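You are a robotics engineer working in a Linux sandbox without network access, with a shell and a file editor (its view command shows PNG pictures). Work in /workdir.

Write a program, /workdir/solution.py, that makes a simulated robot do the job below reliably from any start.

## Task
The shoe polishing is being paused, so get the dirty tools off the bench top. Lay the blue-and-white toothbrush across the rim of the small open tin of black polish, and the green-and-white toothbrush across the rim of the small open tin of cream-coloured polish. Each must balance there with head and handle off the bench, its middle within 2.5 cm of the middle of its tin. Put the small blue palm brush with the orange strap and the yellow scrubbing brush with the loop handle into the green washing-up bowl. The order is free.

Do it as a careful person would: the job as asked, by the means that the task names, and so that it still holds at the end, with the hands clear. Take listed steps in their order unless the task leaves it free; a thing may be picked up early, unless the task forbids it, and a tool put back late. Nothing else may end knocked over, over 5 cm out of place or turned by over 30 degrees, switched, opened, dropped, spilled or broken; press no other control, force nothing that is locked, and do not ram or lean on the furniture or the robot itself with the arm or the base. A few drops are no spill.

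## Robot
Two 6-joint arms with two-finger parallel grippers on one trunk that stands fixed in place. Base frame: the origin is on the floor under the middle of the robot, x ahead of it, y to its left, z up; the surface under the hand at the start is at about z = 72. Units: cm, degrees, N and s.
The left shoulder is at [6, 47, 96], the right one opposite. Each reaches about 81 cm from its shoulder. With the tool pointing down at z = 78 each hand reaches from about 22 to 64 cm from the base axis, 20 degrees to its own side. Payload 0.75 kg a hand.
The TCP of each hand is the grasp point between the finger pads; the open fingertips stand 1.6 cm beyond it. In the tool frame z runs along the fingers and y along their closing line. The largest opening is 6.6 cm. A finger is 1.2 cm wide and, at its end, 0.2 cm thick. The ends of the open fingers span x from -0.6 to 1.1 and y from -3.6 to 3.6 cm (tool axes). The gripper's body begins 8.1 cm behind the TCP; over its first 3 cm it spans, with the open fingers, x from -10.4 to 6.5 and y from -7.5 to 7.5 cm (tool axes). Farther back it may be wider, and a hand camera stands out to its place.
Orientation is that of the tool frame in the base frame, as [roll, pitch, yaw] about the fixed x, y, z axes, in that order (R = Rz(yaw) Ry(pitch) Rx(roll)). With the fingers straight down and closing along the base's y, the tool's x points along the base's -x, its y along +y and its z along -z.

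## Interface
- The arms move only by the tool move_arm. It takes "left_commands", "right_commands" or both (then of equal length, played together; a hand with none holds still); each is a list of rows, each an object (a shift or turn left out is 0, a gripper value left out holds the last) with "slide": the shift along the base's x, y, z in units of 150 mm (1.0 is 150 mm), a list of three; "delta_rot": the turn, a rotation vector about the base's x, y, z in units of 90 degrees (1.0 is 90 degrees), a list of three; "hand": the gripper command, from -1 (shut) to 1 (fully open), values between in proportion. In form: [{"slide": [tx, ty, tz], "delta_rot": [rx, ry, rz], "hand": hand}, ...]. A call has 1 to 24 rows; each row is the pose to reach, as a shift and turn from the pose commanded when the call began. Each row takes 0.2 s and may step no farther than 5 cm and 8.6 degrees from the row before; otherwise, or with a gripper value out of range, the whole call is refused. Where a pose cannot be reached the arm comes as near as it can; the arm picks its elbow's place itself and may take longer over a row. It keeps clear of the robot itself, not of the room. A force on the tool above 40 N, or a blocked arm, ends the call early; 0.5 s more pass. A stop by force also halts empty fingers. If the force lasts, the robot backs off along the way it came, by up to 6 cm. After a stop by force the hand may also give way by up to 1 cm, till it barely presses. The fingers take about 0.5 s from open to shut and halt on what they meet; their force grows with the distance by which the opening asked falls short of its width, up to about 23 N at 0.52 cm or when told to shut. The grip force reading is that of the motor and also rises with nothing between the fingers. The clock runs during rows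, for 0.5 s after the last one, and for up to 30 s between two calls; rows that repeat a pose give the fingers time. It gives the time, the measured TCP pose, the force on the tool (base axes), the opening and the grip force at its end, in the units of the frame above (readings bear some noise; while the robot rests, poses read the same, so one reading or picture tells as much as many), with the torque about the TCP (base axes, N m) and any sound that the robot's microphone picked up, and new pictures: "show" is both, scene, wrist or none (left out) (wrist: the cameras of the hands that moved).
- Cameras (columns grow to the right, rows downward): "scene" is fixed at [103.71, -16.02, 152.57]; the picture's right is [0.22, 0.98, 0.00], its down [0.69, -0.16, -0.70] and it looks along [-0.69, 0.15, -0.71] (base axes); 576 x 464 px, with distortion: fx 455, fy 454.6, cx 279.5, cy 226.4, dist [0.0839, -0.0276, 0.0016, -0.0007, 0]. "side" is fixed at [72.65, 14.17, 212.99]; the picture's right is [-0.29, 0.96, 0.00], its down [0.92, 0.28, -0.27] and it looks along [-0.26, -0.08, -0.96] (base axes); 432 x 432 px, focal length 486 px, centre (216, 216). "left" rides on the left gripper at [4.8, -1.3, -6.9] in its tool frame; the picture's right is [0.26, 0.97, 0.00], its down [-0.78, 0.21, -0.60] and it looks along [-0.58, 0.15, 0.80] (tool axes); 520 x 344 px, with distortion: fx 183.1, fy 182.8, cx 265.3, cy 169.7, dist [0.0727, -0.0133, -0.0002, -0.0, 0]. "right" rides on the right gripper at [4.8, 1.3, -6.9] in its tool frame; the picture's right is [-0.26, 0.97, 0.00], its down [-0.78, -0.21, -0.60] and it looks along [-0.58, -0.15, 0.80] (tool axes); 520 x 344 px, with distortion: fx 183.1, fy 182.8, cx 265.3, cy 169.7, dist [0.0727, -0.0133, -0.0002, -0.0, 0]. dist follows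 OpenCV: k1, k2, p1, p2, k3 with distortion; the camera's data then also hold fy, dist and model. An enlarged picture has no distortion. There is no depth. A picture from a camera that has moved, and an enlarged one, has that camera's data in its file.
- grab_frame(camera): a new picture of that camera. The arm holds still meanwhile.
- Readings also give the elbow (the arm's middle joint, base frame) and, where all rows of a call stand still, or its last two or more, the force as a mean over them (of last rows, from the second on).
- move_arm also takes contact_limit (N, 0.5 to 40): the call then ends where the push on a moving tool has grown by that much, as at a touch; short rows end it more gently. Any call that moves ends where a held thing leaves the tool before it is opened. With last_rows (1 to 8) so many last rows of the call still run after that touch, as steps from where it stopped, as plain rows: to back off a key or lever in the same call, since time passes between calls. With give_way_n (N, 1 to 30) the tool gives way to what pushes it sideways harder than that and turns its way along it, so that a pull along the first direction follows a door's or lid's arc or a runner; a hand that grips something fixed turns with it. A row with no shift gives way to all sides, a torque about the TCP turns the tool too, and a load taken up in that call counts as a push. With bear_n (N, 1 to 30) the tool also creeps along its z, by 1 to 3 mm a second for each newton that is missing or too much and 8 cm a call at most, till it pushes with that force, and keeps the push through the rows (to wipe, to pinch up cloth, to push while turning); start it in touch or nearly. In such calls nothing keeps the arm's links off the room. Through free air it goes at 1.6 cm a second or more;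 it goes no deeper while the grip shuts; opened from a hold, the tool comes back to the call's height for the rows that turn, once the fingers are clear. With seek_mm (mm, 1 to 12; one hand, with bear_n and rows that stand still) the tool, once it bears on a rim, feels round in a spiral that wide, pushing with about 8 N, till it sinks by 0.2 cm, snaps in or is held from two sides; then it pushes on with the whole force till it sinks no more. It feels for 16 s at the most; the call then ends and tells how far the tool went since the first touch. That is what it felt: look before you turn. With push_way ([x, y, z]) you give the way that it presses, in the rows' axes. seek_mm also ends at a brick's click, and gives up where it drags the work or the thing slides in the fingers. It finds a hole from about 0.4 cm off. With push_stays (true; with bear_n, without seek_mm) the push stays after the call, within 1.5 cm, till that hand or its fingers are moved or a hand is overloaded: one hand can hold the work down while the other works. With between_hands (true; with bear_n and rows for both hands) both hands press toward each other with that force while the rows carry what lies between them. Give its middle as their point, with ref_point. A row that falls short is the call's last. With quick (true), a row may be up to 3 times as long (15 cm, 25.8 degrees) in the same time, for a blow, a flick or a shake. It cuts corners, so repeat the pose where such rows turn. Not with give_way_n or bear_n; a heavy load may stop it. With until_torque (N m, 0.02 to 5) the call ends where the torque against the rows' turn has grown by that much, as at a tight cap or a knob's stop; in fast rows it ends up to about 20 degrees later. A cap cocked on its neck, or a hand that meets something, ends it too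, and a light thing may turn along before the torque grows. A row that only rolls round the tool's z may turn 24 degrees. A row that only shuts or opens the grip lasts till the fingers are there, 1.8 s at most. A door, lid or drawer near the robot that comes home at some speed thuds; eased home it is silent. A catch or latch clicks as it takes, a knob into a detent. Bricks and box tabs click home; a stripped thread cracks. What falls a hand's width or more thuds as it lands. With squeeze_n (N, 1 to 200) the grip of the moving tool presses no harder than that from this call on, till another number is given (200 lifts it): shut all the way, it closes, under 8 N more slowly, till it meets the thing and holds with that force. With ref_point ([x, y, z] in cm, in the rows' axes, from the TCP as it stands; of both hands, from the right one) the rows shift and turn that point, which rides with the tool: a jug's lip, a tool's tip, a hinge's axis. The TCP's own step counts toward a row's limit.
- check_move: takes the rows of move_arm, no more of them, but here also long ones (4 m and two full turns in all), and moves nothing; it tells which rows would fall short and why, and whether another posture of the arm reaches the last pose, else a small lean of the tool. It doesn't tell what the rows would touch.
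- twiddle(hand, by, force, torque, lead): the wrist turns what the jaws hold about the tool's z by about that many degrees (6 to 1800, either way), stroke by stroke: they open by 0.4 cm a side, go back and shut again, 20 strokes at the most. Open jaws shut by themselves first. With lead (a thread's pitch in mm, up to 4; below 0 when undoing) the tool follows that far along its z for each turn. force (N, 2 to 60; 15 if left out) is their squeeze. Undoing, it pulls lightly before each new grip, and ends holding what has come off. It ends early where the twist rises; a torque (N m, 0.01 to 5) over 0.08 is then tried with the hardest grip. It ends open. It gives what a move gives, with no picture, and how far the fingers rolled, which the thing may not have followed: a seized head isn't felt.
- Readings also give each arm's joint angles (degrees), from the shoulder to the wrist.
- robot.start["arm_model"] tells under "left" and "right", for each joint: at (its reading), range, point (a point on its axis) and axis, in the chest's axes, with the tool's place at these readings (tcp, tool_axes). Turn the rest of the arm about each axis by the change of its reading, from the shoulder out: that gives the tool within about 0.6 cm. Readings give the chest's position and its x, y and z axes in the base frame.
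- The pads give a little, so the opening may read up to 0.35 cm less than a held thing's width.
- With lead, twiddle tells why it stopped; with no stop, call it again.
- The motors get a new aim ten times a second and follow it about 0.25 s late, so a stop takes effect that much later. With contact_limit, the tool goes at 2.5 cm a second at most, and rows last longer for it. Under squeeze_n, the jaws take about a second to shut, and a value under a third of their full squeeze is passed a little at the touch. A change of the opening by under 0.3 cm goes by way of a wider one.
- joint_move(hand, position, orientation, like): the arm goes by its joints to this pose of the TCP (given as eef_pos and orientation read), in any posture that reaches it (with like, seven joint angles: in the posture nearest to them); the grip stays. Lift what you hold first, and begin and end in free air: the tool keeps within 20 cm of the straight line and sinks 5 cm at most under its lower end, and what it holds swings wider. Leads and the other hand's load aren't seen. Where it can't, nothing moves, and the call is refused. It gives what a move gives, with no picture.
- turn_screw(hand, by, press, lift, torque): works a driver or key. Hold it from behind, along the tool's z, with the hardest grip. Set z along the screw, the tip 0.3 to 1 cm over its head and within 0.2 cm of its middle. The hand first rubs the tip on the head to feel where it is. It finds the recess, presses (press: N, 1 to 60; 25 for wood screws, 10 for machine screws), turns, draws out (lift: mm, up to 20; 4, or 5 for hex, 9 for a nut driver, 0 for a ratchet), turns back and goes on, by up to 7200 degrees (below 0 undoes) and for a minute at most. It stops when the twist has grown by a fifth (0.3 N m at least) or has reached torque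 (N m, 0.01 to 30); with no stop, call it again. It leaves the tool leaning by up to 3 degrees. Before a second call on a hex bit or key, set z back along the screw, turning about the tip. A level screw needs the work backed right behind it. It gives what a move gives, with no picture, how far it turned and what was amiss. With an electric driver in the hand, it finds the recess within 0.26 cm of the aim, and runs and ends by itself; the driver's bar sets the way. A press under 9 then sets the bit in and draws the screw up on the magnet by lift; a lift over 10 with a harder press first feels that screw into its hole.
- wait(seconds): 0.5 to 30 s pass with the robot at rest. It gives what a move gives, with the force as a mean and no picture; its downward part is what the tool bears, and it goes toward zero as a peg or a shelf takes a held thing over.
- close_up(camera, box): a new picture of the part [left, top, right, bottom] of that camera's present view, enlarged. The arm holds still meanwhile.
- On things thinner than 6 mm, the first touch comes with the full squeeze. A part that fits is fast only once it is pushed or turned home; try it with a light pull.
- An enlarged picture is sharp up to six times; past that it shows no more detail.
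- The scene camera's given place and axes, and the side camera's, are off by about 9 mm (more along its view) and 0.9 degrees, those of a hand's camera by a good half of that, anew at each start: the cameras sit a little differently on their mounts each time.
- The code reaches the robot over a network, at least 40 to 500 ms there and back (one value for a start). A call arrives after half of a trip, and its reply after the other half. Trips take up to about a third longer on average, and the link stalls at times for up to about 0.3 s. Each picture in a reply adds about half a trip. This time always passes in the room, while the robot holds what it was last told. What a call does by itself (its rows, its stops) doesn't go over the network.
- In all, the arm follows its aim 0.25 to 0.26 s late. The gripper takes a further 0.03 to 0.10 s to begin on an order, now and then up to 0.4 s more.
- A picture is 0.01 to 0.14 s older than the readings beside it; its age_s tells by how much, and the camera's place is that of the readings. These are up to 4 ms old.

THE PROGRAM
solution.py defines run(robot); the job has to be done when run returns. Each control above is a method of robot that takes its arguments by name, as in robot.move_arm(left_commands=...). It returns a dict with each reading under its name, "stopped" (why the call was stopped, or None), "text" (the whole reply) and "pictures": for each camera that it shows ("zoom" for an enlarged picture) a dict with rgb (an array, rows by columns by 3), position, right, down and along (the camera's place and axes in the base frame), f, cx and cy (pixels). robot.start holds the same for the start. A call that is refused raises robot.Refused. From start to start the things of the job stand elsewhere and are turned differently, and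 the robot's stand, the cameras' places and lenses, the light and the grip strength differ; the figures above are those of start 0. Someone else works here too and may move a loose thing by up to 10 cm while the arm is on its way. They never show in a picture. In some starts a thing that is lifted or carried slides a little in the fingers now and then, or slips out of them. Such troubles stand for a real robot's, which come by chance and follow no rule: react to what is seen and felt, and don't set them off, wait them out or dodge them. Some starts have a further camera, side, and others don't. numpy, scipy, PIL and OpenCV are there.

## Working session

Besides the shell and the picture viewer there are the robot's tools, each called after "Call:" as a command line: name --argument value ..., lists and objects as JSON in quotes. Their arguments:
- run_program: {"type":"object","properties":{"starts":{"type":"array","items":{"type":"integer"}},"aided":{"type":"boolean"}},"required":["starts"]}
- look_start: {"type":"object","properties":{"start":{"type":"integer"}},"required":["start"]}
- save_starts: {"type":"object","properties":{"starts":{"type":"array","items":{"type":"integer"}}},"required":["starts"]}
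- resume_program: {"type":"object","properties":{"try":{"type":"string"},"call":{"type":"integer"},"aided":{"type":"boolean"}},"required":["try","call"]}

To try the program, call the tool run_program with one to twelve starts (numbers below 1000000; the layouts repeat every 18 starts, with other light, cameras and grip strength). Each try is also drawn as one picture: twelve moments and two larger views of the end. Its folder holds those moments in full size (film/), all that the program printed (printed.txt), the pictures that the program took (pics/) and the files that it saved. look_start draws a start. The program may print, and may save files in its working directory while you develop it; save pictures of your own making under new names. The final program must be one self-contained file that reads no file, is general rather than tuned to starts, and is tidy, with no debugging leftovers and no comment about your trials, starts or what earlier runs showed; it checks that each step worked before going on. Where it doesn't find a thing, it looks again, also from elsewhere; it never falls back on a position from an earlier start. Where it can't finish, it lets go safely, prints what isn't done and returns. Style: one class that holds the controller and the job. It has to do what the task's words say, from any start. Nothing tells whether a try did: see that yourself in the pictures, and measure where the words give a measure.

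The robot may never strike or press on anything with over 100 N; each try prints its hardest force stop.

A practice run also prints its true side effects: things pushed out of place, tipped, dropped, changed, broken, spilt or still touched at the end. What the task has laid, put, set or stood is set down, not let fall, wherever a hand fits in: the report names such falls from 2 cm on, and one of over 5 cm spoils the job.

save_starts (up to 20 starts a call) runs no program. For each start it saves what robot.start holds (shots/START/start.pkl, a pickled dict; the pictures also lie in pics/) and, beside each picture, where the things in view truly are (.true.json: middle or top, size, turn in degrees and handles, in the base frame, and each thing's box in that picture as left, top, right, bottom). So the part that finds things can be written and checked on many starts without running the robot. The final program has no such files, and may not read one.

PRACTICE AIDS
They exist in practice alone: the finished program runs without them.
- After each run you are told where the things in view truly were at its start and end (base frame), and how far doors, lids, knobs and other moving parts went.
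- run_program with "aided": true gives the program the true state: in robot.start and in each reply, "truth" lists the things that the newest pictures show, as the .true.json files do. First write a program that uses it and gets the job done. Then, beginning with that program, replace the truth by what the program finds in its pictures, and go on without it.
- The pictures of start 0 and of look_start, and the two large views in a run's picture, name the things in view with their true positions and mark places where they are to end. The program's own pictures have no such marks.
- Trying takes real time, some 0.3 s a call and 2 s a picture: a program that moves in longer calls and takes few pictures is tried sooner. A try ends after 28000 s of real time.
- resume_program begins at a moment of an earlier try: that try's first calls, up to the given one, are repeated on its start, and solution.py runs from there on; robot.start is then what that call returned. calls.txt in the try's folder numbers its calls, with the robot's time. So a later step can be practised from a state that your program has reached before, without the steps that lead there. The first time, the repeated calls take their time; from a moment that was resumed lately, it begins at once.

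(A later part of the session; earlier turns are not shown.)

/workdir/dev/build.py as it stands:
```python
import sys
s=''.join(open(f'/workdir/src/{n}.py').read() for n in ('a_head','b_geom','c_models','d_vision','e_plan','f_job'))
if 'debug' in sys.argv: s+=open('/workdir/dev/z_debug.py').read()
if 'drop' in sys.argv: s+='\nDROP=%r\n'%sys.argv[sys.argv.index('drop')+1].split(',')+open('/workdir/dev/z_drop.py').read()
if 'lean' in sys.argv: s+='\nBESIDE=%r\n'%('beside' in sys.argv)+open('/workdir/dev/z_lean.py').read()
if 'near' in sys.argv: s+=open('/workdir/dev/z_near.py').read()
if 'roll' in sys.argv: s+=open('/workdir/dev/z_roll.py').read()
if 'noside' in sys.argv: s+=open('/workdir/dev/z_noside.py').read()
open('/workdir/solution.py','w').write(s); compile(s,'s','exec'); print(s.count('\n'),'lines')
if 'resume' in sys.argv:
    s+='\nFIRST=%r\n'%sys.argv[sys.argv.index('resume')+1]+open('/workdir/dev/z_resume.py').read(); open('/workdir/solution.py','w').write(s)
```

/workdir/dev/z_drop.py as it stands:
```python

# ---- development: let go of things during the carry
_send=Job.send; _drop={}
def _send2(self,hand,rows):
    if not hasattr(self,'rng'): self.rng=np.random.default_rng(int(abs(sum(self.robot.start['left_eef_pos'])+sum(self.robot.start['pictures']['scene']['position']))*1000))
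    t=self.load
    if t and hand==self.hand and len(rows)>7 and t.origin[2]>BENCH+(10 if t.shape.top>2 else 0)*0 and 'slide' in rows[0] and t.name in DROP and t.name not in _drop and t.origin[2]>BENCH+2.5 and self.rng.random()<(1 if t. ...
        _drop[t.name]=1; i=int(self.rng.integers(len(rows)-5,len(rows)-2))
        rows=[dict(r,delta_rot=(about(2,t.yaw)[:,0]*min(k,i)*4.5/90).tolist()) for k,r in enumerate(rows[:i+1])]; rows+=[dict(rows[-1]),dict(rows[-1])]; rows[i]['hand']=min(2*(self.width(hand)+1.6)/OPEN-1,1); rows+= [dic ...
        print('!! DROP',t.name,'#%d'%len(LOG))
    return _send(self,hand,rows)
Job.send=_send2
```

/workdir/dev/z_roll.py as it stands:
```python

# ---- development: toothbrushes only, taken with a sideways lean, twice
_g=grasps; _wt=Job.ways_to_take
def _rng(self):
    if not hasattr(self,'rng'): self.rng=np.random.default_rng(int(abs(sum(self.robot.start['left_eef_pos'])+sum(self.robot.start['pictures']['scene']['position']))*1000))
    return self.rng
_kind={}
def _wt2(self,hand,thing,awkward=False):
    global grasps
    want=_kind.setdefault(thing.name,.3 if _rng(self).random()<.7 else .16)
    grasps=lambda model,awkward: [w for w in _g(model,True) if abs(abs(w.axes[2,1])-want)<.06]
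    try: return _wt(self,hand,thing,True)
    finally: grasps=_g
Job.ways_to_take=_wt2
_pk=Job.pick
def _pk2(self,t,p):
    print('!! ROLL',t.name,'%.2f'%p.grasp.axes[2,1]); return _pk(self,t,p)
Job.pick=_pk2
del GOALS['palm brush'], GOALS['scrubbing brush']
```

Call:
run_program --starts '[69,75,76,77,78,79,80,81,82,83,84,85]' --aided true

```text
start 69: the program ran to its end; ended at 250 s after 160 calls; force stops 0; side effects: none; picture: runs/030_start69/film.png
truly, at the start (base frame, cm): toothbrush middle [46.2, 42.6, 72.8], turned -90.0 degrees; tin of black polish middle [53.9, 34.8, 73.0], turned -11.0 degrees; toothbrush middle [45.4, -43.3, 72.8], turned -90.0 degrees; tin of clear polish middle [57.8, -25.5, 73.0], turned 95.0 degrees; blue palm brush middle [38.1, 37.6, 73.4], turned -153.0 degrees; washing up bowl middle [34.5, 3.2, 79.5], turned 96.0 degrees; scrubbing brush middle [29.9, -32.5, 76.2], turned 129.0 degrees
truly, at the end (base frame, cm): toothbrush middle [53.6, 34.4, 74.8], turned -100.0 degrees; tin of black polish middle [54.0, 34.8, 73.0], turned -11.0 degrees; toothbrush middle [58.0, -25.7, 74.8], turned -21.0 degrees; tin of clear polish middle [57.7, -25.5, 73.0], turned 95.0 degrees; blue palm brush middle [32.9, 7.6, 73.8], turned -142.0 degrees; washing up bowl middle [34.5, 3.2, 79.5], turned 96.0 degrees; scrubbing brush middle [34.7, -1.5, 76.6], turned -129.0 degrees; shoe cleaner spray trigger middle [55.9, -48.1, 90.0], turned to -0.0 degrees (shut 0.0, open 20.0); shoe cleaner spray middle [57.0, -51.0, 83.2], turned -70.0 degrees; sponge middle [60.0, -40.0, 73.6]
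truly, parts that move: shoe cleaner spray trigger turns from 0 (shut) to 20 (open) degrees: -0 at the start, -0 to -0 on the way, -0 at the end
!! #112 send slipped green toothbrush
REVIEW []

start 75: the program ran to its end; ended at 334 s after 198 calls; force stops 0; side effects: none; picture: runs/030_start75/film.png
truly, at the start (base frame, cm): toothbrush middle [41.9, 26.2, 72.8], turned -90.0 degrees; tin of black polish middle [52.9, 28.1, 73.0], turned 63.0 degrees; toothbrush middle [50.9, -38.1, 72.8], turned -90.0 degrees; tin of clear polish middle [68.1, -30.5, 73.0], turned -8.0 degrees; blue palm brush middle [33.0, 22.4, 73.4], turned 64.0 degrees; washing up bowl middle [45.0, -12.6, 79.5], turned 3.0 degrees; scrubbing brush middle [33.1, -44.3, 76.2], turned 100.0 degrees
truly, at the end (base frame, cm): toothbrush middle [52.7, 27.5, 74.8], turned -80.0 degrees; tin of black polish middle [53.2, 28.0, 73.0], turned 63.0 degrees; toothbrush middle [67.0, -30.9, 74.8], turned -141.0 degrees; tin of clear polish middle [68.0, -30.5, 73.0], turned -8.0 degrees; blue palm brush middle [52.8, -11.5, 73.8], turned 61.0 degrees; washing up bowl middle [45.0, -12.6, 79.5], turned 3.0 degrees; scrubbing brush middle [40.1, -13.6, 76.6], turned 136.0 degrees; shoe cleaner spray trigger middle [60.9, -53.1, 90.0], turned to -0.0 degrees (shut 0.0, open 20.0); shoe cleaner spray middle [62.0, -56.0, 83.2], turned -70.0 degrees
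truly, parts that move: shoe cleaner spray trigger turns from 0 (shut) to 20 (open) degrees: -0 at the start, -0 to -0 on the way, -0 at the end
!! #34 place lost palm brush
REVIEW []

start 76: the program ran to its end; ended at 244 s after 154 calls; force stops 0; side effects: none; picture: runs/030_start76/film.png
truly, at the start (base frame, cm): toothbrush middle [42.8, 43.7, 72.8], turned -90.0 degrees; tin of black polish middle [49.8, 36.8, 73.0], turned 68.0 degrees; toothbrush middle [41.5, -26.6, 72.8], turned -90.0 degrees; tin of clear polish middle [52.8, -22.2, 73.0], turned -173.0 degrees; blue palm brush middle [35.1, 29.3, 73.4], turned 136.0 degrees; washing up bowl middle [41.6, 0.8, 79.5], turned -179.0 degrees; scrubbing brush middle [28.2, -22.6, 76.2], turned 133.0 degrees
truly, at the end (base frame, cm): toothbrush middle [49.6, 36.3, 74.8], turned -100.0 degrees; tin of black polish middle [49.8, 36.8, 73.0], turned 68.0 degrees; toothbrush middle [51.8, -22.6, 74.8], turned -111.0 degrees; tin of clear polish middle [52.9, -22.3, 73.0], turned -173.0 degrees; blue palm brush middle [42.8, 2.6, 73.8], turned 123.0 degrees; washing up bowl middle [41.6, 0.8, 79.5], turned -179.0 degrees; scrubbing brush middle [35.3, 0.3, 76.6], turned 122.0 degrees; shoe cleaner spray trigger middle [56.0, -43.1, 90.0], turned to -0.0 degrees (shut 0.0, open 20.0); shoe cleaner spray middle [57.0, -46.0, 83.2], turned -70.0 degrees; sponge middle [60.0, -35.0, 73.6]
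truly, parts that move: shoe cleaner spray trigger turns from 0 (shut) to 20 (open) degrees: -0 at the start, -0 to -0 on the way, -0 at the end
REVIEW []

start 77: the program ran to its end; ended at 241 s after 147 calls; force stops 0; side effects: none; picture: runs/030_start77/film.png
truly, at the start (base frame, cm): toothbrush middle [38.7, 36.4, 72.8], turned -90.0 degrees; tin of black polish middle [53.9, 32.6, 73.0], turned 97.0 degrees; toothbrush middle [47.1, -29.5, 72.8], turned -90.0 degrees; tin of clear polish middle [57.9, -24.6, 73.0], turned -96.0 degrees; blue palm brush middle [31.9, 40.2, 73.4], turned -43.0 degrees; washing up bowl middle [41.9, -0.6, 79.5], turned 84.0 degrees; scrubbing brush middle [31.7, -38.5, 76.2], turned 44.0 degrees
truly, at the end (base frame, cm): toothbrush middle [53.4, 32.6, 74.8], turned -91.0 degrees; tin of black polish middle [53.8, 32.7, 73.0], turned 97.0 degrees; toothbrush middle [58.2, -24.8, 74.8], turned -101.0 degrees; tin of clear polish middle [57.8, -24.6, 73.0], turned -96.0 degrees; blue palm brush middle [41.2, 5.4, 73.8], turned -94.0 degrees; washing up bowl middle [41.9, -0.6, 79.5], turned 84.0 degrees; scrubbing brush middle [41.1, -5.3, 76.6], turned 40.0 degrees; shoe cleaner spray trigger middle [56.0, -48.1, 90.0], turned to -0.0 degrees (shut 0.0, open 20.0); shoe cleaner spray middle [57.0, -51.0, 83.2], turned -70.0 degrees; sponge middle [60.0, -40.0, 73.6]
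truly, parts that move: shoe cleaner spray trigger turns from 0 (shut) to 20 (open) degrees: -0 at the start, -0 to -0 on the way, -0 at the end
REVIEW []

start 78: the program ran to its end; ended at 261 s after 162 calls; force stops 0; side effects: none; picture: runs/030_start78/film.png
truly, at the start (base frame, cm): toothbrush middle [40.0, 34.9, 72.8], turned -90.0 degrees; tin of black polish middle [49.7, 24.9, 73.0], turned -149.0 degrees; toothbrush middle [40.7, -40.8, 72.8], turned -90.0 degrees; tin of clear polish middle [65.1, -23.4, 73.0], turned -32.0 degrees; blue palm brush middle [33.7, 32.4, 73.4], turned -55.0 degrees; washing up bowl middle [40.0, 0.0, 79.5], turned -90.0 degrees; scrubbing brush middle [29.2, -28.4, 76.2], turned -151.0 degrees; shoe cleaner spray trigger middle [56.0, -48.1, 90.0], turned to -0.0 degrees (shut 0.0, open 20.0)
truly, at the end (base frame, cm): toothbrush middle [49.0, 24.5, 74.8], turned -101.0 degrees; tin of black polish middle [49.9, 24.8, 73.0], turned -151.0 degrees; toothbrush middle [65.4, -24.0, 74.8], turned 0.0 degrees; tin of clear polish middle [65.1, -23.4, 73.0], turned -32.0 degrees; blue palm brush middle [39.9, 5.9, 73.8], turned -62.0 degrees; washing up bowl middle [40.0, 0.0, 79.5], turned -90.0 degrees; scrubbing brush middle [40.2, -5.6, 76.6], turned -150.0 degrees; shoe cleaner spray trigger middle [56.0, -48.1, 90.0], turned to -0.0 degrees (shut 0.0, open 20.0); shoe cleaner spray middle [57.0, -51.0, 83.2], turned -70.0 degrees; sponge middle [60.0, -40.0, 73.6]
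truly, parts that move: shoe cleaner spray trigger turns from 0 (shut) to 20 (open) degrees: -0 at the start, -0 to -0 on the way, -0 at the end
!! #44 pick  the scrubbing brush has moved
REVIEW []

start 79: the program ran to its end; ended at 275 s after 160 calls; force stops 0; side effects: none; picture: runs/030_start79/film.png
truly, at the start (base frame, cm): toothbrush middle [41.0, 34.7, 72.8], turned -90.0 degrees; tin of black polish middle [49.0, 32.5, 73.0], turned 2.0 degrees; toothbrush middle [46.8, -28.7, 72.8], turned -90.0 degrees; tin of clear polish middle [60.7, -22.6, 73.0], turned 101.0 degrees; blue palm brush middle [27.3, 35.0, 73.4], turned 147.0 degrees; washing up bowl middle [38.0, 2.0, 79.5], turned 15.0 degrees; scrubbing brush middle [30.4, -43.1, 76.2], turned -21.0 degrees
truly, at the end (base frame, cm): toothbrush middle [48.8, 32.2, 74.8], turned -90.0 degrees; tin of black polish middle [49.2, 32.4, 73.0], turned 2.0 degrees; toothbrush middle [59.7, -22.7, 74.8], turned -130.0 degrees; tin of clear polish middle [60.3, -22.7, 73.0], turned 102.0 degrees; blue palm brush middle [44.2, 1.3, 73.8], turned -16.0 degrees; washing up bowl middle [38.0, 2.0, 79.5], turned 15.0 degrees; scrubbing brush middle [33.5, 1.2, 76.6], turned 60.0 degrees; shoe cleaner spray trigger middle [56.0, -48.1, 90.0], turned to -0.0 degrees (shut 0.0, open 20.0); shoe cleaner spray middle [57.0, -51.0, 83.2], turned -70.0 degrees; sponge middle [60.0, -40.0, 73.6]
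truly, parts that move: shoe cleaner spray trigger turns from 0 (shut) to 20 (open) degrees: -0 at the start, -0 to -0 on the way, -0 at the end
REVIEW []

start 80: the program ran to its end; ended at 283 s after 160 calls; force stops 0; side effects: none; picture: runs/030_start80/film.png
truly, at the start (base frame, cm): toothbrush middle [36.9, 43.8, 72.8], turned -90.0 degrees; tin of black polish middle [52.6, 36.2, 73.0], turned -59.0 degrees; toothbrush middle [40.7, -37.1, 72.8], turned -90.0 degrees; tin of clear polish middle [49.0, -20.8, 73.0], turned -65.0 degrees; blue palm brush middle [27.9, 35.2, 73.4], turned 151.0 degrees; washing up bowl middle [36.8, 5.5, 79.5], turned -179.0 degrees; scrubbing brush middle [31.6, -36.4, 76.2], turned -91.0 degrees
truly, at the end (base frame, cm): toothbrush middle [52.3, 36.0, 74.8], turned -81.0 degrees; tin of black polish middle [52.6, 36.2, 73.0], turned -59.0 degrees; toothbrush middle [48.5, -21.5, 74.8], turned -80.0 degrees; tin of clear polish middle [49.2, -20.7, 73.0], turned -64.0 degrees; blue palm brush middle [42.9, 5.0, 73.8], turned 1.0 degrees; washing up bowl middle [36.8, 5.5, 79.5], turned -179.0 degrees; scrubbing brush middle [32.1, 5.3, 76.6], turned -119.0 degrees; shoe cleaner spray trigger middle [56.0, -43.1, 90.0], turned to -0.0 degrees (shut 0.0, open 20.0); shoe cleaner spray middle [57.0, -46.0, 83.2], turned -70.0 degrees; sponge middle [60.0, -35.0, 73.6]
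truly, parts that move: shoe cleaner spray trigger turns from 0 (shut) to 20 (open) degrees: -0 at the start, -0 to -0 on the way, -0 at the end
!! #79 pick  the blue toothbrush has moved
REVIEW []

start 81: the program ran to its end; ended at 235 s after 157 calls; force stops 0; side effects: none; picture: runs/030_start81/film.png
truly, at the start (base frame, cm): toothbrush middle [45.1, 39.1, 72.8], turned -90.0 degrees; tin of black polish middle [52.0, 32.4, 73.0], turned 114.0 degrees; toothbrush middle [45.2, -28.7, 72.8], turned -90.0 degrees; tin of clear polish middle [62.4, -22.4, 73.0], turned 163.0 degrees; blue palm brush middle [36.8, 33.3, 73.4], turned 20.0 degrees; washing up bowl middle [38.2, 3.2, 79.5], turned -168.0 degrees; scrubbing brush middle [32.2, -23.1, 76.2], turned 168.0 degrees; bamboo lacing stick middle [62.0, 17.5, 72.2], turned 65.0 degrees
truly, at the end (base frame, cm): toothbrush middle [51.6, 32.0, 74.8], turned -98.0 degrees; tin of black polish middle [52.0, 32.4, 73.0], turned 114.0 degrees; toothbrush middle [63.5, -22.6, 74.8], turned 0.0 degrees; tin of clear polish middle [62.4, -22.4, 73.0], turned 163.0 degrees; blue palm brush middle [45.0, 0.1, 73.8], turned -31.0 degrees; washing up bowl middle [38.2, 3.2, 79.5], turned -168.0 degrees; scrubbing brush middle [33.7, 1.6, 76.6], turned -125.0 degrees; shoe cleaner spray trigger middle [55.9, -48.1, 90.0], turned to -0.0 degrees (shut 0.0, open 20.0); shoe cleaner spray middle [57.0, -51.0, 83.2], turned -70.0 degrees; sponge middle [60.0, -40.0, 73.6]
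truly, parts that move: shoe cleaner spray trigger turns from 0 (shut) to 20 (open) degrees: -0 at the start, -0 to -0 on the way, -0 at the end
REVIEW []

start 82: the program ran to its end; ended at 345 s after 203 calls; force stops 0; side effects: none; picture: runs/030_start82/film.png
truly, at the start (base frame, cm): toothbrush middle [38.8, 35.0, 72.8], turned -90.0 degrees; tin of black polish middle [52.1, 21.1, 73.0], turned -49.0 degrees; toothbrush middle [50.7, -40.7, 72.8], turned -90.0 degrees; tin of clear polish middle [61.6, -22.5, 73.0], turned 26.0 degrees; blue palm brush middle [29.0, 31.4, 73.4], turned 171.0 degrees; washing up bowl middle [38.4, -0.1, 79.5], turned 178.0 degrees; scrubbing brush middle [44.0, -34.7, 76.2], turned -98.0 degrees; bamboo lacing stick middle [62.0, 12.5, 72.2], turned 65.0 degrees
truly, at the end (base frame, cm): toothbrush middle [52.1, 21.3, 74.8], turned -109.0 degrees; tin of black polish middle [52.1, 21.1, 73.0], turned -49.0 degrees; toothbrush middle [61.9, -22.9, 74.8], turned -9.0 degrees; tin of clear polish middle [60.8, -22.8, 73.0], turned 27.0 degrees; blue palm brush middle [44.7, -2.6, 73.8], turned -31.0 degrees; washing up bowl middle [38.4, -0.1, 79.5], turned 178.0 degrees; scrubbing brush middle [33.9, -0.7, 76.6], turned -134.0 degrees; shoe cleaner spray trigger middle [56.0, -53.1, 90.0], turned to -0.0 degrees (shut 0.0, open 20.0); shoe cleaner spray middle [57.0, -56.0, 83.2], turned -70.0 degrees; sponge middle [60.0, -45.0, 73.6]
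truly, parts that move: shoe cleaner spray trigger turns from 0 (shut) to 20 (open) degrees: -0 at the start, -0 to -0 on the way, -0 at the end
!! #9 pick  the palm brush has moved
!! #152 send slipped green toothbrush
REVIEW []

start 83: the program ran to its end; ended at 257 s after 150 calls; force stops 0; side effects: none; picture: runs/030_start83/film.png
truly, at the start (base frame, cm): toothbrush middle [44.3, 29.3, 72.8], turned -90.0 degrees; tin of black polish middle [57.4, 34.7, 73.0], turned -51.0 degrees; toothbrush middle [43.4, -39.3, 72.8], turned -90.0 degrees; tin of clear polish middle [57.4, -35.0, 73.0], turned 178.0 degrees; blue palm brush middle [31.0, 31.7, 73.4], turned -50.0 degrees; washing up bowl middle [45.6, -4.1, 79.5], turned 96.0 degrees; scrubbing brush middle [31.4, -47.7, 76.2], turned -96.0 degrees
truly, at the end (base frame, cm): toothbrush middle [56.7, 34.1, 74.8], turned -80.0 degrees; tin of black polish middle [57.1, 34.8, 73.0], turned -51.0 degrees; toothbrush middle [56.5, -35.7, 74.8], turned -120.0 degrees; tin of clear polish middle [57.4, -35.0, 73.0], turned 179.0 degrees; blue palm brush middle [43.5, -1.8, 73.8], turned -38.0 degrees; washing up bowl middle [45.6, -4.0, 79.5], turned 96.0 degrees; scrubbing brush middle [45.7, -10.1, 76.6], turned -24.0 degrees; shoe cleaner spray trigger middle [61.0, -53.1, 90.0], turned to -0.0 degrees (shut 0.0, open 20.0); shoe cleaner spray middle [62.0, -56.0, 83.2], turned -70.0 degrees
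truly, parts that move: shoe cleaner spray trigger turns from 0 (shut) to 20 (open) degrees: -0 at the start, -0 to -0 on the way, -0 at the end
REVIEW []

start 84: the program ran to its end; ended at 241 s after 156 calls; force stops 0; side effects: none; picture: runs/030_start84/film.png
truly, at the start (base frame, cm): toothbrush middle [40.7, 38.9, 72.8], turned -90.0 degrees; tin of black polish middle [49.0, 31.2, 73.0], turned -99.0 degrees; toothbrush middle [45.2, -25.1, 72.8], turned -90.0 degrees; tin of clear polish middle [58.4, -14.8, 73.0], turned -6.0 degrees; blue palm brush middle [30.3, 36.8, 73.4], turned 59.0 degrees; washing up bowl middle [36.7, 3.9, 79.5], turned 95.0 degrees; scrubbing brush middle [28.8, -38.2, 76.2], turned 179.0 degrees; shoe cleaner spray trigger middle [50.9, -43.1, 90.0], turned to -0.0 degrees (shut 0.0, open 20.0); bamboo lacing stick middle [57.0, 22.5, 72.2], turned 65.0 degrees; sponge middle [55.0, -35.0, 73.6]
truly, at the end (base frame, cm): toothbrush middle [48.1, 30.6, 74.8], turned -99.0 degrees; tin of black polish middle [49.0, 31.2, 73.0], turned -99.0 degrees; toothbrush middle [57.2, -14.7, 74.8], turned -171.0 degrees; tin of clear polish middle [58.6, -14.8, 73.0], turned -7.0 degrees; blue palm brush middle [34.2, 8.4, 73.8], turned 34.0 degrees; washing up bowl middle [36.7, 3.9, 79.5], turned 95.0 degrees; scrubbing brush middle [37.0, -0.5, 76.6], turned -130.0 degrees; shoe cleaner spray trigger middle [50.9, -43.1, 90.0], turned to -0.0 degrees (shut 0.0, open 20.0); shoe cleaner spray middle [52.0, -46.0, 83.2], turned -70.0 degrees; sponge middle [55.0, -35.0, 73.6]
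truly, parts that move: shoe cleaner spray trigger turns from 0 (shut) to 20 (open) degrees: -0 at the start, -0 to -0 on the way, -0 at the end
REVIEW []

start 85: the program ran to its end; ended at 318 s after 167 calls; force stops 0; side effects: none; picture: runs/030_start85/film.png
truly, at the start (base frame, cm): toothbrush middle [46.6, 43.5, 72.8], turned -90.0 degrees; tin of black polish middle [56.8, 36.9, 73.0], turned -128.0 degrees; toothbrush middle [45.7, -28.7, 72.8], turned -90.0 degrees; tin of clear polish middle [60.9, -22.1, 73.0], turned 171.0 degrees; blue palm brush middle [31.1, 29.6, 73.4], turned 81.0 degrees; washing up bowl middle [43.1, 3.2, 79.5], turned -15.0 degrees; scrubbing brush middle [33.6, -33.8, 76.2], turned 137.0 degrees
truly, at the end (base frame, cm): toothbrush middle [56.3, 36.5, 74.8], turned -120.0 degrees; tin of black polish middle [56.8, 36.9, 73.0], turned -128.0 degrees; toothbrush middle [59.7, -22.6, 74.8], turned -140.0 degrees; tin of clear polish middle [60.9, -22.1, 73.0], turned 171.0 degrees; blue palm brush middle [44.7, -0.7, 73.8], turned 110.0 degrees; washing up bowl middle [43.1, 3.2, 79.5], turned -15.0 degrees; scrubbing brush middle [39.0, 3.9, 76.6], turned -106.0 degrees; shoe cleaner spray trigger middle [60.9, -43.1, 90.0], turned to -0.0 degrees (shut 0.0, open 20.0); shoe cleaner spray middle [62.0, -46.0, 83.2], turned -70.0 degrees
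truly, parts that move: shoe cleaner spray trigger turns from 0 (shut) to 20 (open) degrees: -0 at the start, -0 to -0 on the way, -0 at the end
!! #9 pick  the palm brush has moved
REVIEW []
```

```bash
cd /workdir && grep -v '^      #' runs/030_start75/dbg.txt | cut -c1-220 | head -70; sed -n '/#2[0-9] t/p;/#3[0-9] t/p' runs/030_start75/dbg.txt | cut -c1-200
```

```text
  #0 seen scene spray bottle [ 60.92 -54.1   72.  ] 76 q0.65 v1.00 c0.77   [0. 0. 0. 0. 0. 0.]
  #0 seen scene bowl [ 44.3  -11.46  72.  ] 182 q0.69 v1.00 c1.00  err [-0.7   1.14] -0 tilt 0 z [72.0, 87.0] [0. 0. 0. 0. 0. 0.]
  #0 seen scene scrubbing brush [ 32.55 -41.69  72.  ] 98 q0.84 v0.81 c0.90  err [-0.55  2.61] -2 tilt 0 z [72.0, 80.4] [0. 0. 0. 0. 0. 0.]
  #0 seen scene palm brush [31.72 23.23 72.  ] 63 q0.92 v1.00 c1.00  err [-1.28  0.83] -1 tilt 0 z [72.0, 74.9] [0. 0. 0. 0. 0. 0.]
  #0 seen scene blue toothbrush [40.43 27.12 72.  ] 272 q0.87 v1.00 c1.00  err [-1.47  0.92] 2 tilt 0 z [72.0, 73.7] [0. 0. 0. 0. 0. 0.]
  #0 seen scene green toothbrush [ 50.01 -35.88  72.  ] 270 q0.75 v0.52 c0.98  err [-0.89  2.22] -0 tilt 0 z [72.0, 73.7] [0. 0. 0. 0. 0. 0.]
  #0 seen scene black tin [51.44 28.94 72.  ] 0 q0.78 v1.00 c0.96  err [-1.46  0.84] 0 tilt 0 z [72.0, 74.0] [0. 0. 0. 0. 0. 0.]
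  #0 seen scene cream tin [ 66.81 -28.26  72.  ] 0 q0.88 v1.00 c1.00  err [-1.29  2.24] 0 tilt 0 z [72.0, 74.0] [0. 0. 0. 0. 0. 0.]
PLAN palm brush left None cost 4.3 take 0.0 [0.3  0.   2.05] [ 0.  0. -1.] [34. 12. 72.] 90
  #7 seen left palm brush [32.8  22.21 72.  ] 66 q0.91 v1.00 c0.98  err [-0.19 -0.28] 2 tilt 0 z [72.0, 74.9] [-0.99  1.41 -1.24 -0.01 -0.09 -0.  ]
  #9 seen left palm brush [32.61 22.15 72.  ] 65 q0.91 v1.00 c0.97  err [-0.35 -0.26] 1 tilt 0 z [72.0, 74.9] [-1.33  1.83 -0.93  0.03 -0.04 -0.  ]
  #16 touch None
  picked, width 4.69
  spot cost 4.3 [34. 12. 72.] 90
  #30 touch 0.010631255334232037
  #34 seen left palm brush [33.71 12.12 72.  ] 89 q0.92 v1.00 c0.95  err [-0.39 -0.38] 2 tilt 0 z [72.0, 74.9] [-1.23  1.69 -0.86  0.02 -0.03 -0.  ]
!! #34 place lost palm brush
  #39 seen left palm brush [33.76 12.17 72.  ] 87 q0.89 v1.00 c0.90  err [-0.39 -0.38] 1 tilt 0 z [72.0, 74.9] [-1.21  1.49 -0.68  0.01 -0.03 -0.  ]
PLAN palm brush right bowl cost 4.0 take 3.9 [0.17 0.06 2.55] [ 0.41 -0.16 -0.9 ] [ 52.17 -11.5   72.5 ] 423
  #45 seen right palm brush [34.08 12.68 72.  ] 91 q0.87 v0.94 c1.00  err [-0.26 -0.15] 1 tilt 0 z [72.0, 74.9] [ 2.39  1.79 -3.46 -0.28  0.06 -0.06]
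  #47 seen right palm brush [33.66 12.66 72.  ] 88 q0.90 v0.94 c1.00  err [-0.36 -0.03] 1 tilt 0 z [72.0, 74.9] [ 2.95  1.5  -3.04 -0.33 -0.09 -0.11]
  #53 touch None
  picked, width 4.82
  spot cost 0.1 [ 52.07 -11.32  72.5 ] 423
  #61 load scene at [ 52.13 -11.26  91.62] w 4.82 err [-0.47  0.04] 1 tilt 2 z [91.5, 94.5]
  #61 seen scene bowl [ 44.62 -12.89  72.  ] 182 q0.67 v0.80 c1.00  err [-0.37 -0.14] -0 tilt 0 z [72.0, 87.0] [-0.77 -0.35  0.21  0.55  0.31  0.55]
  spot cost 0.1 [ 52.07 -11.36  72.5 ] 423
  #74 touch -0.022946882752762576
  #78 seen right palm brush [ 52.49 -11.38  72.5 ] 66 q0.94 v0.77 c0.94  err [-0.31  0.12] 5 tilt 0 z [72.4, 75.3] [ 2.49  1.26 -2.58 -0.2  -0.05 -0.06]
== #78 palm brush done t 148.0 cpu 27
PLAN scrubbing brush right bowl cost 0.1 take 0.0 [-0.2  0.   7.1] [ 0.  0. -1.] [ 40.13 -12.96  72.5 ] 498
  #82 seen right scrubbing brush [ 33.17 -44.83  72.  ] 102 q0.94 v0.75 c0.91  err [-0.18 -0.13] -0 tilt 0 z [72.0, 80.4] [ 2.69  1.9  -3.8  -0.22  0.01 -0.04]
  #84 seen right scrubbing brush [ 33.   -44.16  72.  ] 102 q0.84 v0.80 c0.88  err [-0.15  0.04] 0 tilt 0 z [72.0, 80.4] [ 2.97  1.95 -4.1  -0.22 -0.08 -0.07]
  #91 touch None
  picked, width 2.24
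  spot cost 0.1 [ 40.23 -12.93  72.5 ] 498
  #98 load scene at [ 40.4  -12.66  91.07] w 2.24 err [0.   0.34] 0 tilt 2 z [90.9, 99.8]
  #98 seen scene bowl [ 44.74 -12.81  72.  ] 3 q0.63 v0.75 c1.00  err [-0.27 -0.11] -0 tilt 0 z [72.0, 87.0] [-0.7  -0.34  0.32  0.57  0.33  0.56]
  spot cost 0.1 [ 40.24 -12.93  72.5 ] 498
  #111 touch -0.18600072216879937
  #115 seen right scrubbing brush [ 40.02 -13.6   72.5 ] 137 q0.91 v0.70 c0.96  err [-0.08  0.  ] 1 tilt 0 z [72.4, 80.8] [ 2.36  2.02 -3.85 -0.17 -0.09 -0.05]
== #115 scrubbing brush done t 208.5 cpu 30
PLAN blue toothbrush left black tin cost 0.0 take 0.0 [-1.3  0.   1.6] [ 0.  0. -1.] [52.33 27.55 74.  ] 280
  #120 seen left blue toothbrush [41.69 25.89 72.  ] 270 q0.78 v0.94 c0.97  err [-0.46 -0.09] 0 tilt 0 z [72.0, 73.7] [-0.81  1.91 -1.2  -0.21  0.05  0.01]
  #122 seen left blue toothbrush [41.71 25.99 72.  ] 269 q0.75 v0.78 c1.00  err [-0.36 -0.1 ] -0 tilt 0 z [72.0, 73.7] [-0.46  1.51 -1.46 -0.27 -0.01  0.01]
  #131 touch 0.030666396747207614
  picked, width 1.25
  spot cost 0.0 [52.47 27.58 74.  ] 280
  #138 load left at [52.36 27.48 78.96] w 1.25 err [-0.24 -0.12] 0 tilt 5 z [78.9, 80.8]
  #138 seen left black tin [52.71 27.82 72.  ] -0 q0.70 v0.52 c0.73  err [-0.42  0.01] -0 tilt 0 z [72.0, 74.0] [-0.26  1.51 -1.58 -0.29  0.03  0.01]
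  spot cost 0.0 [52.58 27.51 74.  ] 280
  #148 touch -0.07115990039447695
  #152 seen left blue toothbrush [52.42 27.45 74.  ] -82 q0.75 v0.87 c0.96  err [-0.28 -0.05] -2 tilt 4 z [73.9, 75.7] [-0.24  1.53 -1.56 -0.3   0.02  0.01]
== #152 blue toothbrush done t 265.8 cpu 33
PLAN green toothbrush right cream tin cost 3.2 take 1.8 [-1.41 -0.    1.81] [-0.41  0.   -0.91] [ 67.27 -30.65  74.  ] 220
  #156 seen right green toothbrush [ 50.8  -38.28  72.  ] 272 q0.90 v0.64 c1.00  err [-0.19  0.05] -0 tilt 0 z [72.0, 73.7] [ 2.54  2.07 -3.68 -0.14  0.02 -0.02]
  #158 seen right green toothbrush [ 50.62 -37.93  72.  ] 271 q0.88 v0.62 c1.00  err [-0.24  0.11] 0 tilt 0 z [72.0, 73.7] [ 2.82  2.23 -3.75 -0.11 -0.02 -0.02]
  #168 touch -0.25968400979076023
  picked, width 1.27
  spot cost 1.4 [ 67.31 -30.71  74.  ] 220
  #175 load right at [ 67.34 -30.39  79.16] w 1.27 err [-0.06  0.21] 0 tilt 2 z [78.6, 80.9]
  #175 seen right cream tin [ 67.92 -30.4   72.  ] -0 q0.93 v0.52 c1.00  err [-0.28  0.15] -0 tilt 0 z [72.0, 74.0] [ 2.69  2.11 -3.55 -0.12  0.01 -0.03]
  spot cost 1.1 [ 67.36 -30.74  74.  ] 220
  #187 touch 0.12550071202004176
  #191 seen right green toothbrush [ 66.94 -30.67  74.  ] -141 q0.88 v0.61 c1.00  err [-0.06  0.23] 0 tilt 4 z [73.9, 75.7] [ 2.61  1.98 -3.45 -0.07  0.01 -0.02]
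== #191 green toothbrush done t 326.0 cpu 35
  #198 NOT SEEN scene bowl (14,)
  #198 seen side bowl [ 44.52 -12.83  72.  ] 3 q0.89 v1.00 c1.00  err [-0.33 -0.24] -0 tilt 0 z [72.0, 87.0] [ 0.08 -0.03 -0.18 -0.09  0.07 -0.61]
  #198 NOT SEEN scene palm brush (14,)
  #198 seen side palm brush [ 52.57 -11.75  72.5 ] 64 q0.95 v1.00 c0.98  err [-0.37 -0.02] 3 tilt 0 z [72.4, 75.3] [ 0.1  -0.01 -0.17 -0.11  0.13 -0.63]
      #20 t49.9 l n4 d[-0.  0.  2.] ->[32.93, 22.29, 80.04] F[0.2, 1.4, -9.4] w4.69 
      #21 t51.8 l n6 d[  1.18 -10.01  -0.03] ->[34.45, 12.12, 81.13] F[-8.0, 11.9, 1.9] w4.69 
      #22 t53.2 l n3 d[-0.34  0.16 -2.07] ->[34.04, 12.13, 79.08] F[-4.6, 5.8, 4.0] w4.69 
      #23 t54.9 l n5 d[ 0.07  0.15 -3.5 ] ->[34.31, 12.04, 75.84] F[1.3, -2.5, 5.7] w4.69 
      #24 t56.2 l n3 d[-0.2   0.24 -0.68] ->[34.19, 12.32, 75.08] F[0.7, -0.3, 4.5] w4.69 
      #25 t57.6 l n3 d[-0.08 -0.04 -0.35] ->[34.19, 12.33, 74.75] F[2.3, -2.7, 4.8] w4.69 
      #26 t58.9 l n3 d[-0.08 -0.05 -0.35] ->[33.96, 12.47, 74.33] F[-2.6, 3.3, 5.2] w4.69 
      #27 t60.3 l n3 d[ 0.15 -0.19 -0.35] ->[33.99, 12.38, 74.09] F[-3.0, 4.4, 8.1] w4.69 
      #28 t61.6 l n3 d[ 0.12 -0.1  -0.35] ->[34.09, 12.29, 74.07] F[-11.2, 14.3, 15.1] w4.69 
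      #29 t62.9 l n3 d[-0.    0.    0.53] ->[34.11, 12.25, 74.08] F[-9.2, 11.6, 7.1] w4.69 
      #30 t64.3 l n3 d[-0.    0.    0.71] ->[34.01, 12.34, 74.1] F[-1.4, 2.4, -1.8] w4.69 
  #30 touch 0.010631255334232037
      #31 t65.6 l n2 d[0 0 0] ->[33.99, 12.34, 74.1] F[2.4, -4.8, -1.1] w6.59 
      #32 t67.4 l n5 d[-0.  0.  5.] ->[33.73, 12.72, 77.98] F[0.1, 1.5, -8.4] w6.59 
      #33 t68.7 l n3 d[ 0.26 -0.38  1.12] ->[33.86, 12.34, 78.95] F[-0.9, 1.4, -8.5] w6.59 
      #35 t71.3 l n5 d[-0.  0.  4.] ->[34.02, 12.21, 83.0] F[-0.3, 0.6, -9.4] w6.59 
      #36 t76.5 l n22 d[-1.54  1.51 19.  ] ->[33.01, 13.14, 103.68] F[-12.6, 15.7, -7.6] w6.59 
      #37 t77.7 l n2 d[0. 0. 0.] ->[33.02, 13.14, 103.72] F[-10.6, 14.8, -7.0] w6.59 
      #38 t78.9 l n2 d[0 0 0] ->[33.03, 13.12, 103.72] F[-10.5, 14.3, -6.7] w6.59 
```

View /workdir/runs/030_start75/film.png

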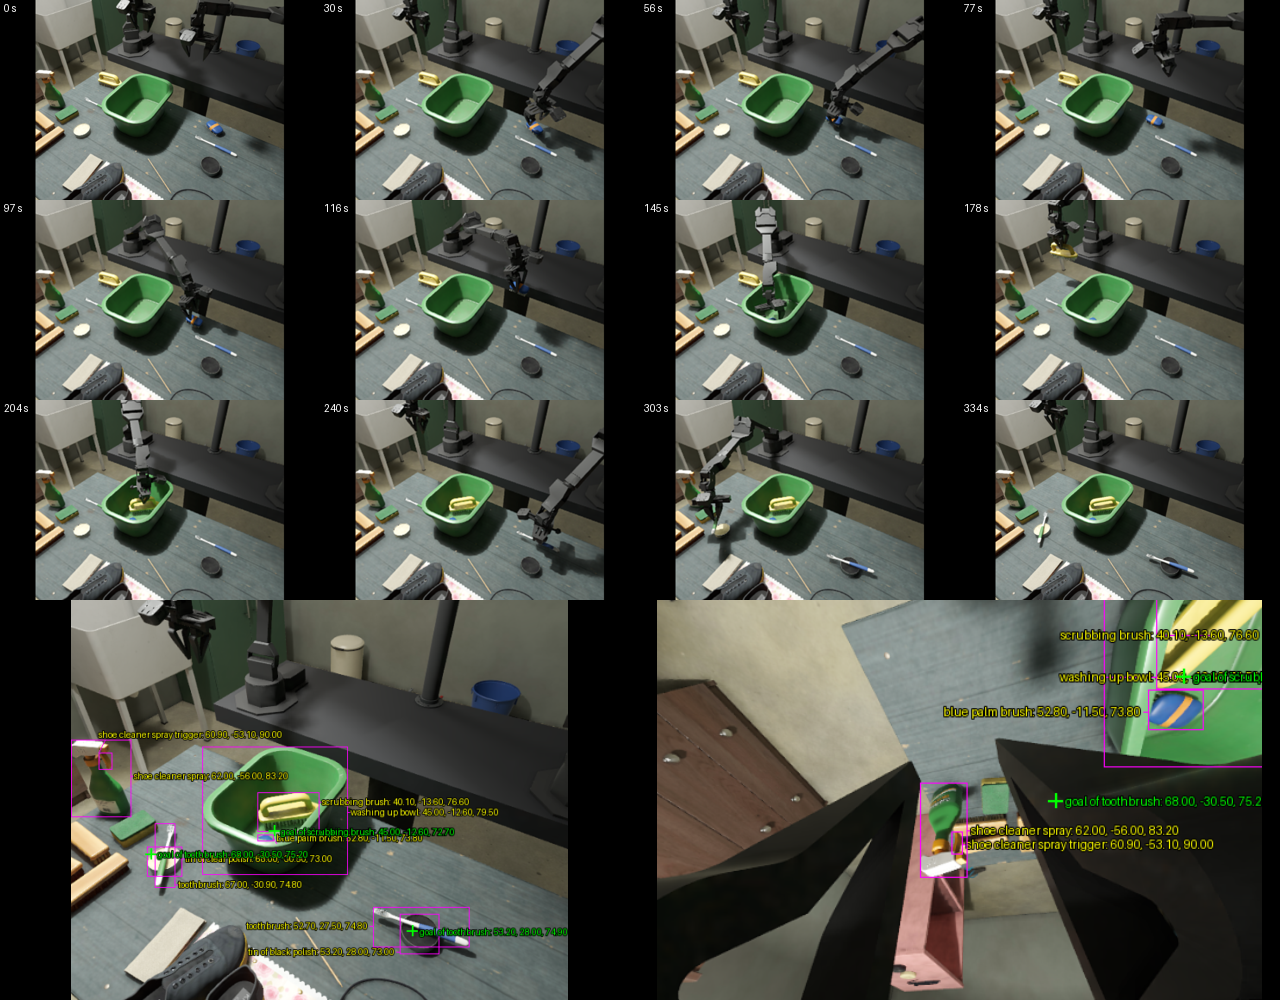

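```bash
cd /workdir && python3 dev/build.py && grep -nE 'truth|pickle|open\(|dbg|debug|LOG' solution.py; md5sum solution.py; cp solution.py dev/final_v1.py
```

```text
1472 lines
15f63a565f3a3c06bce9c92c15d40ec9  solution.py
```

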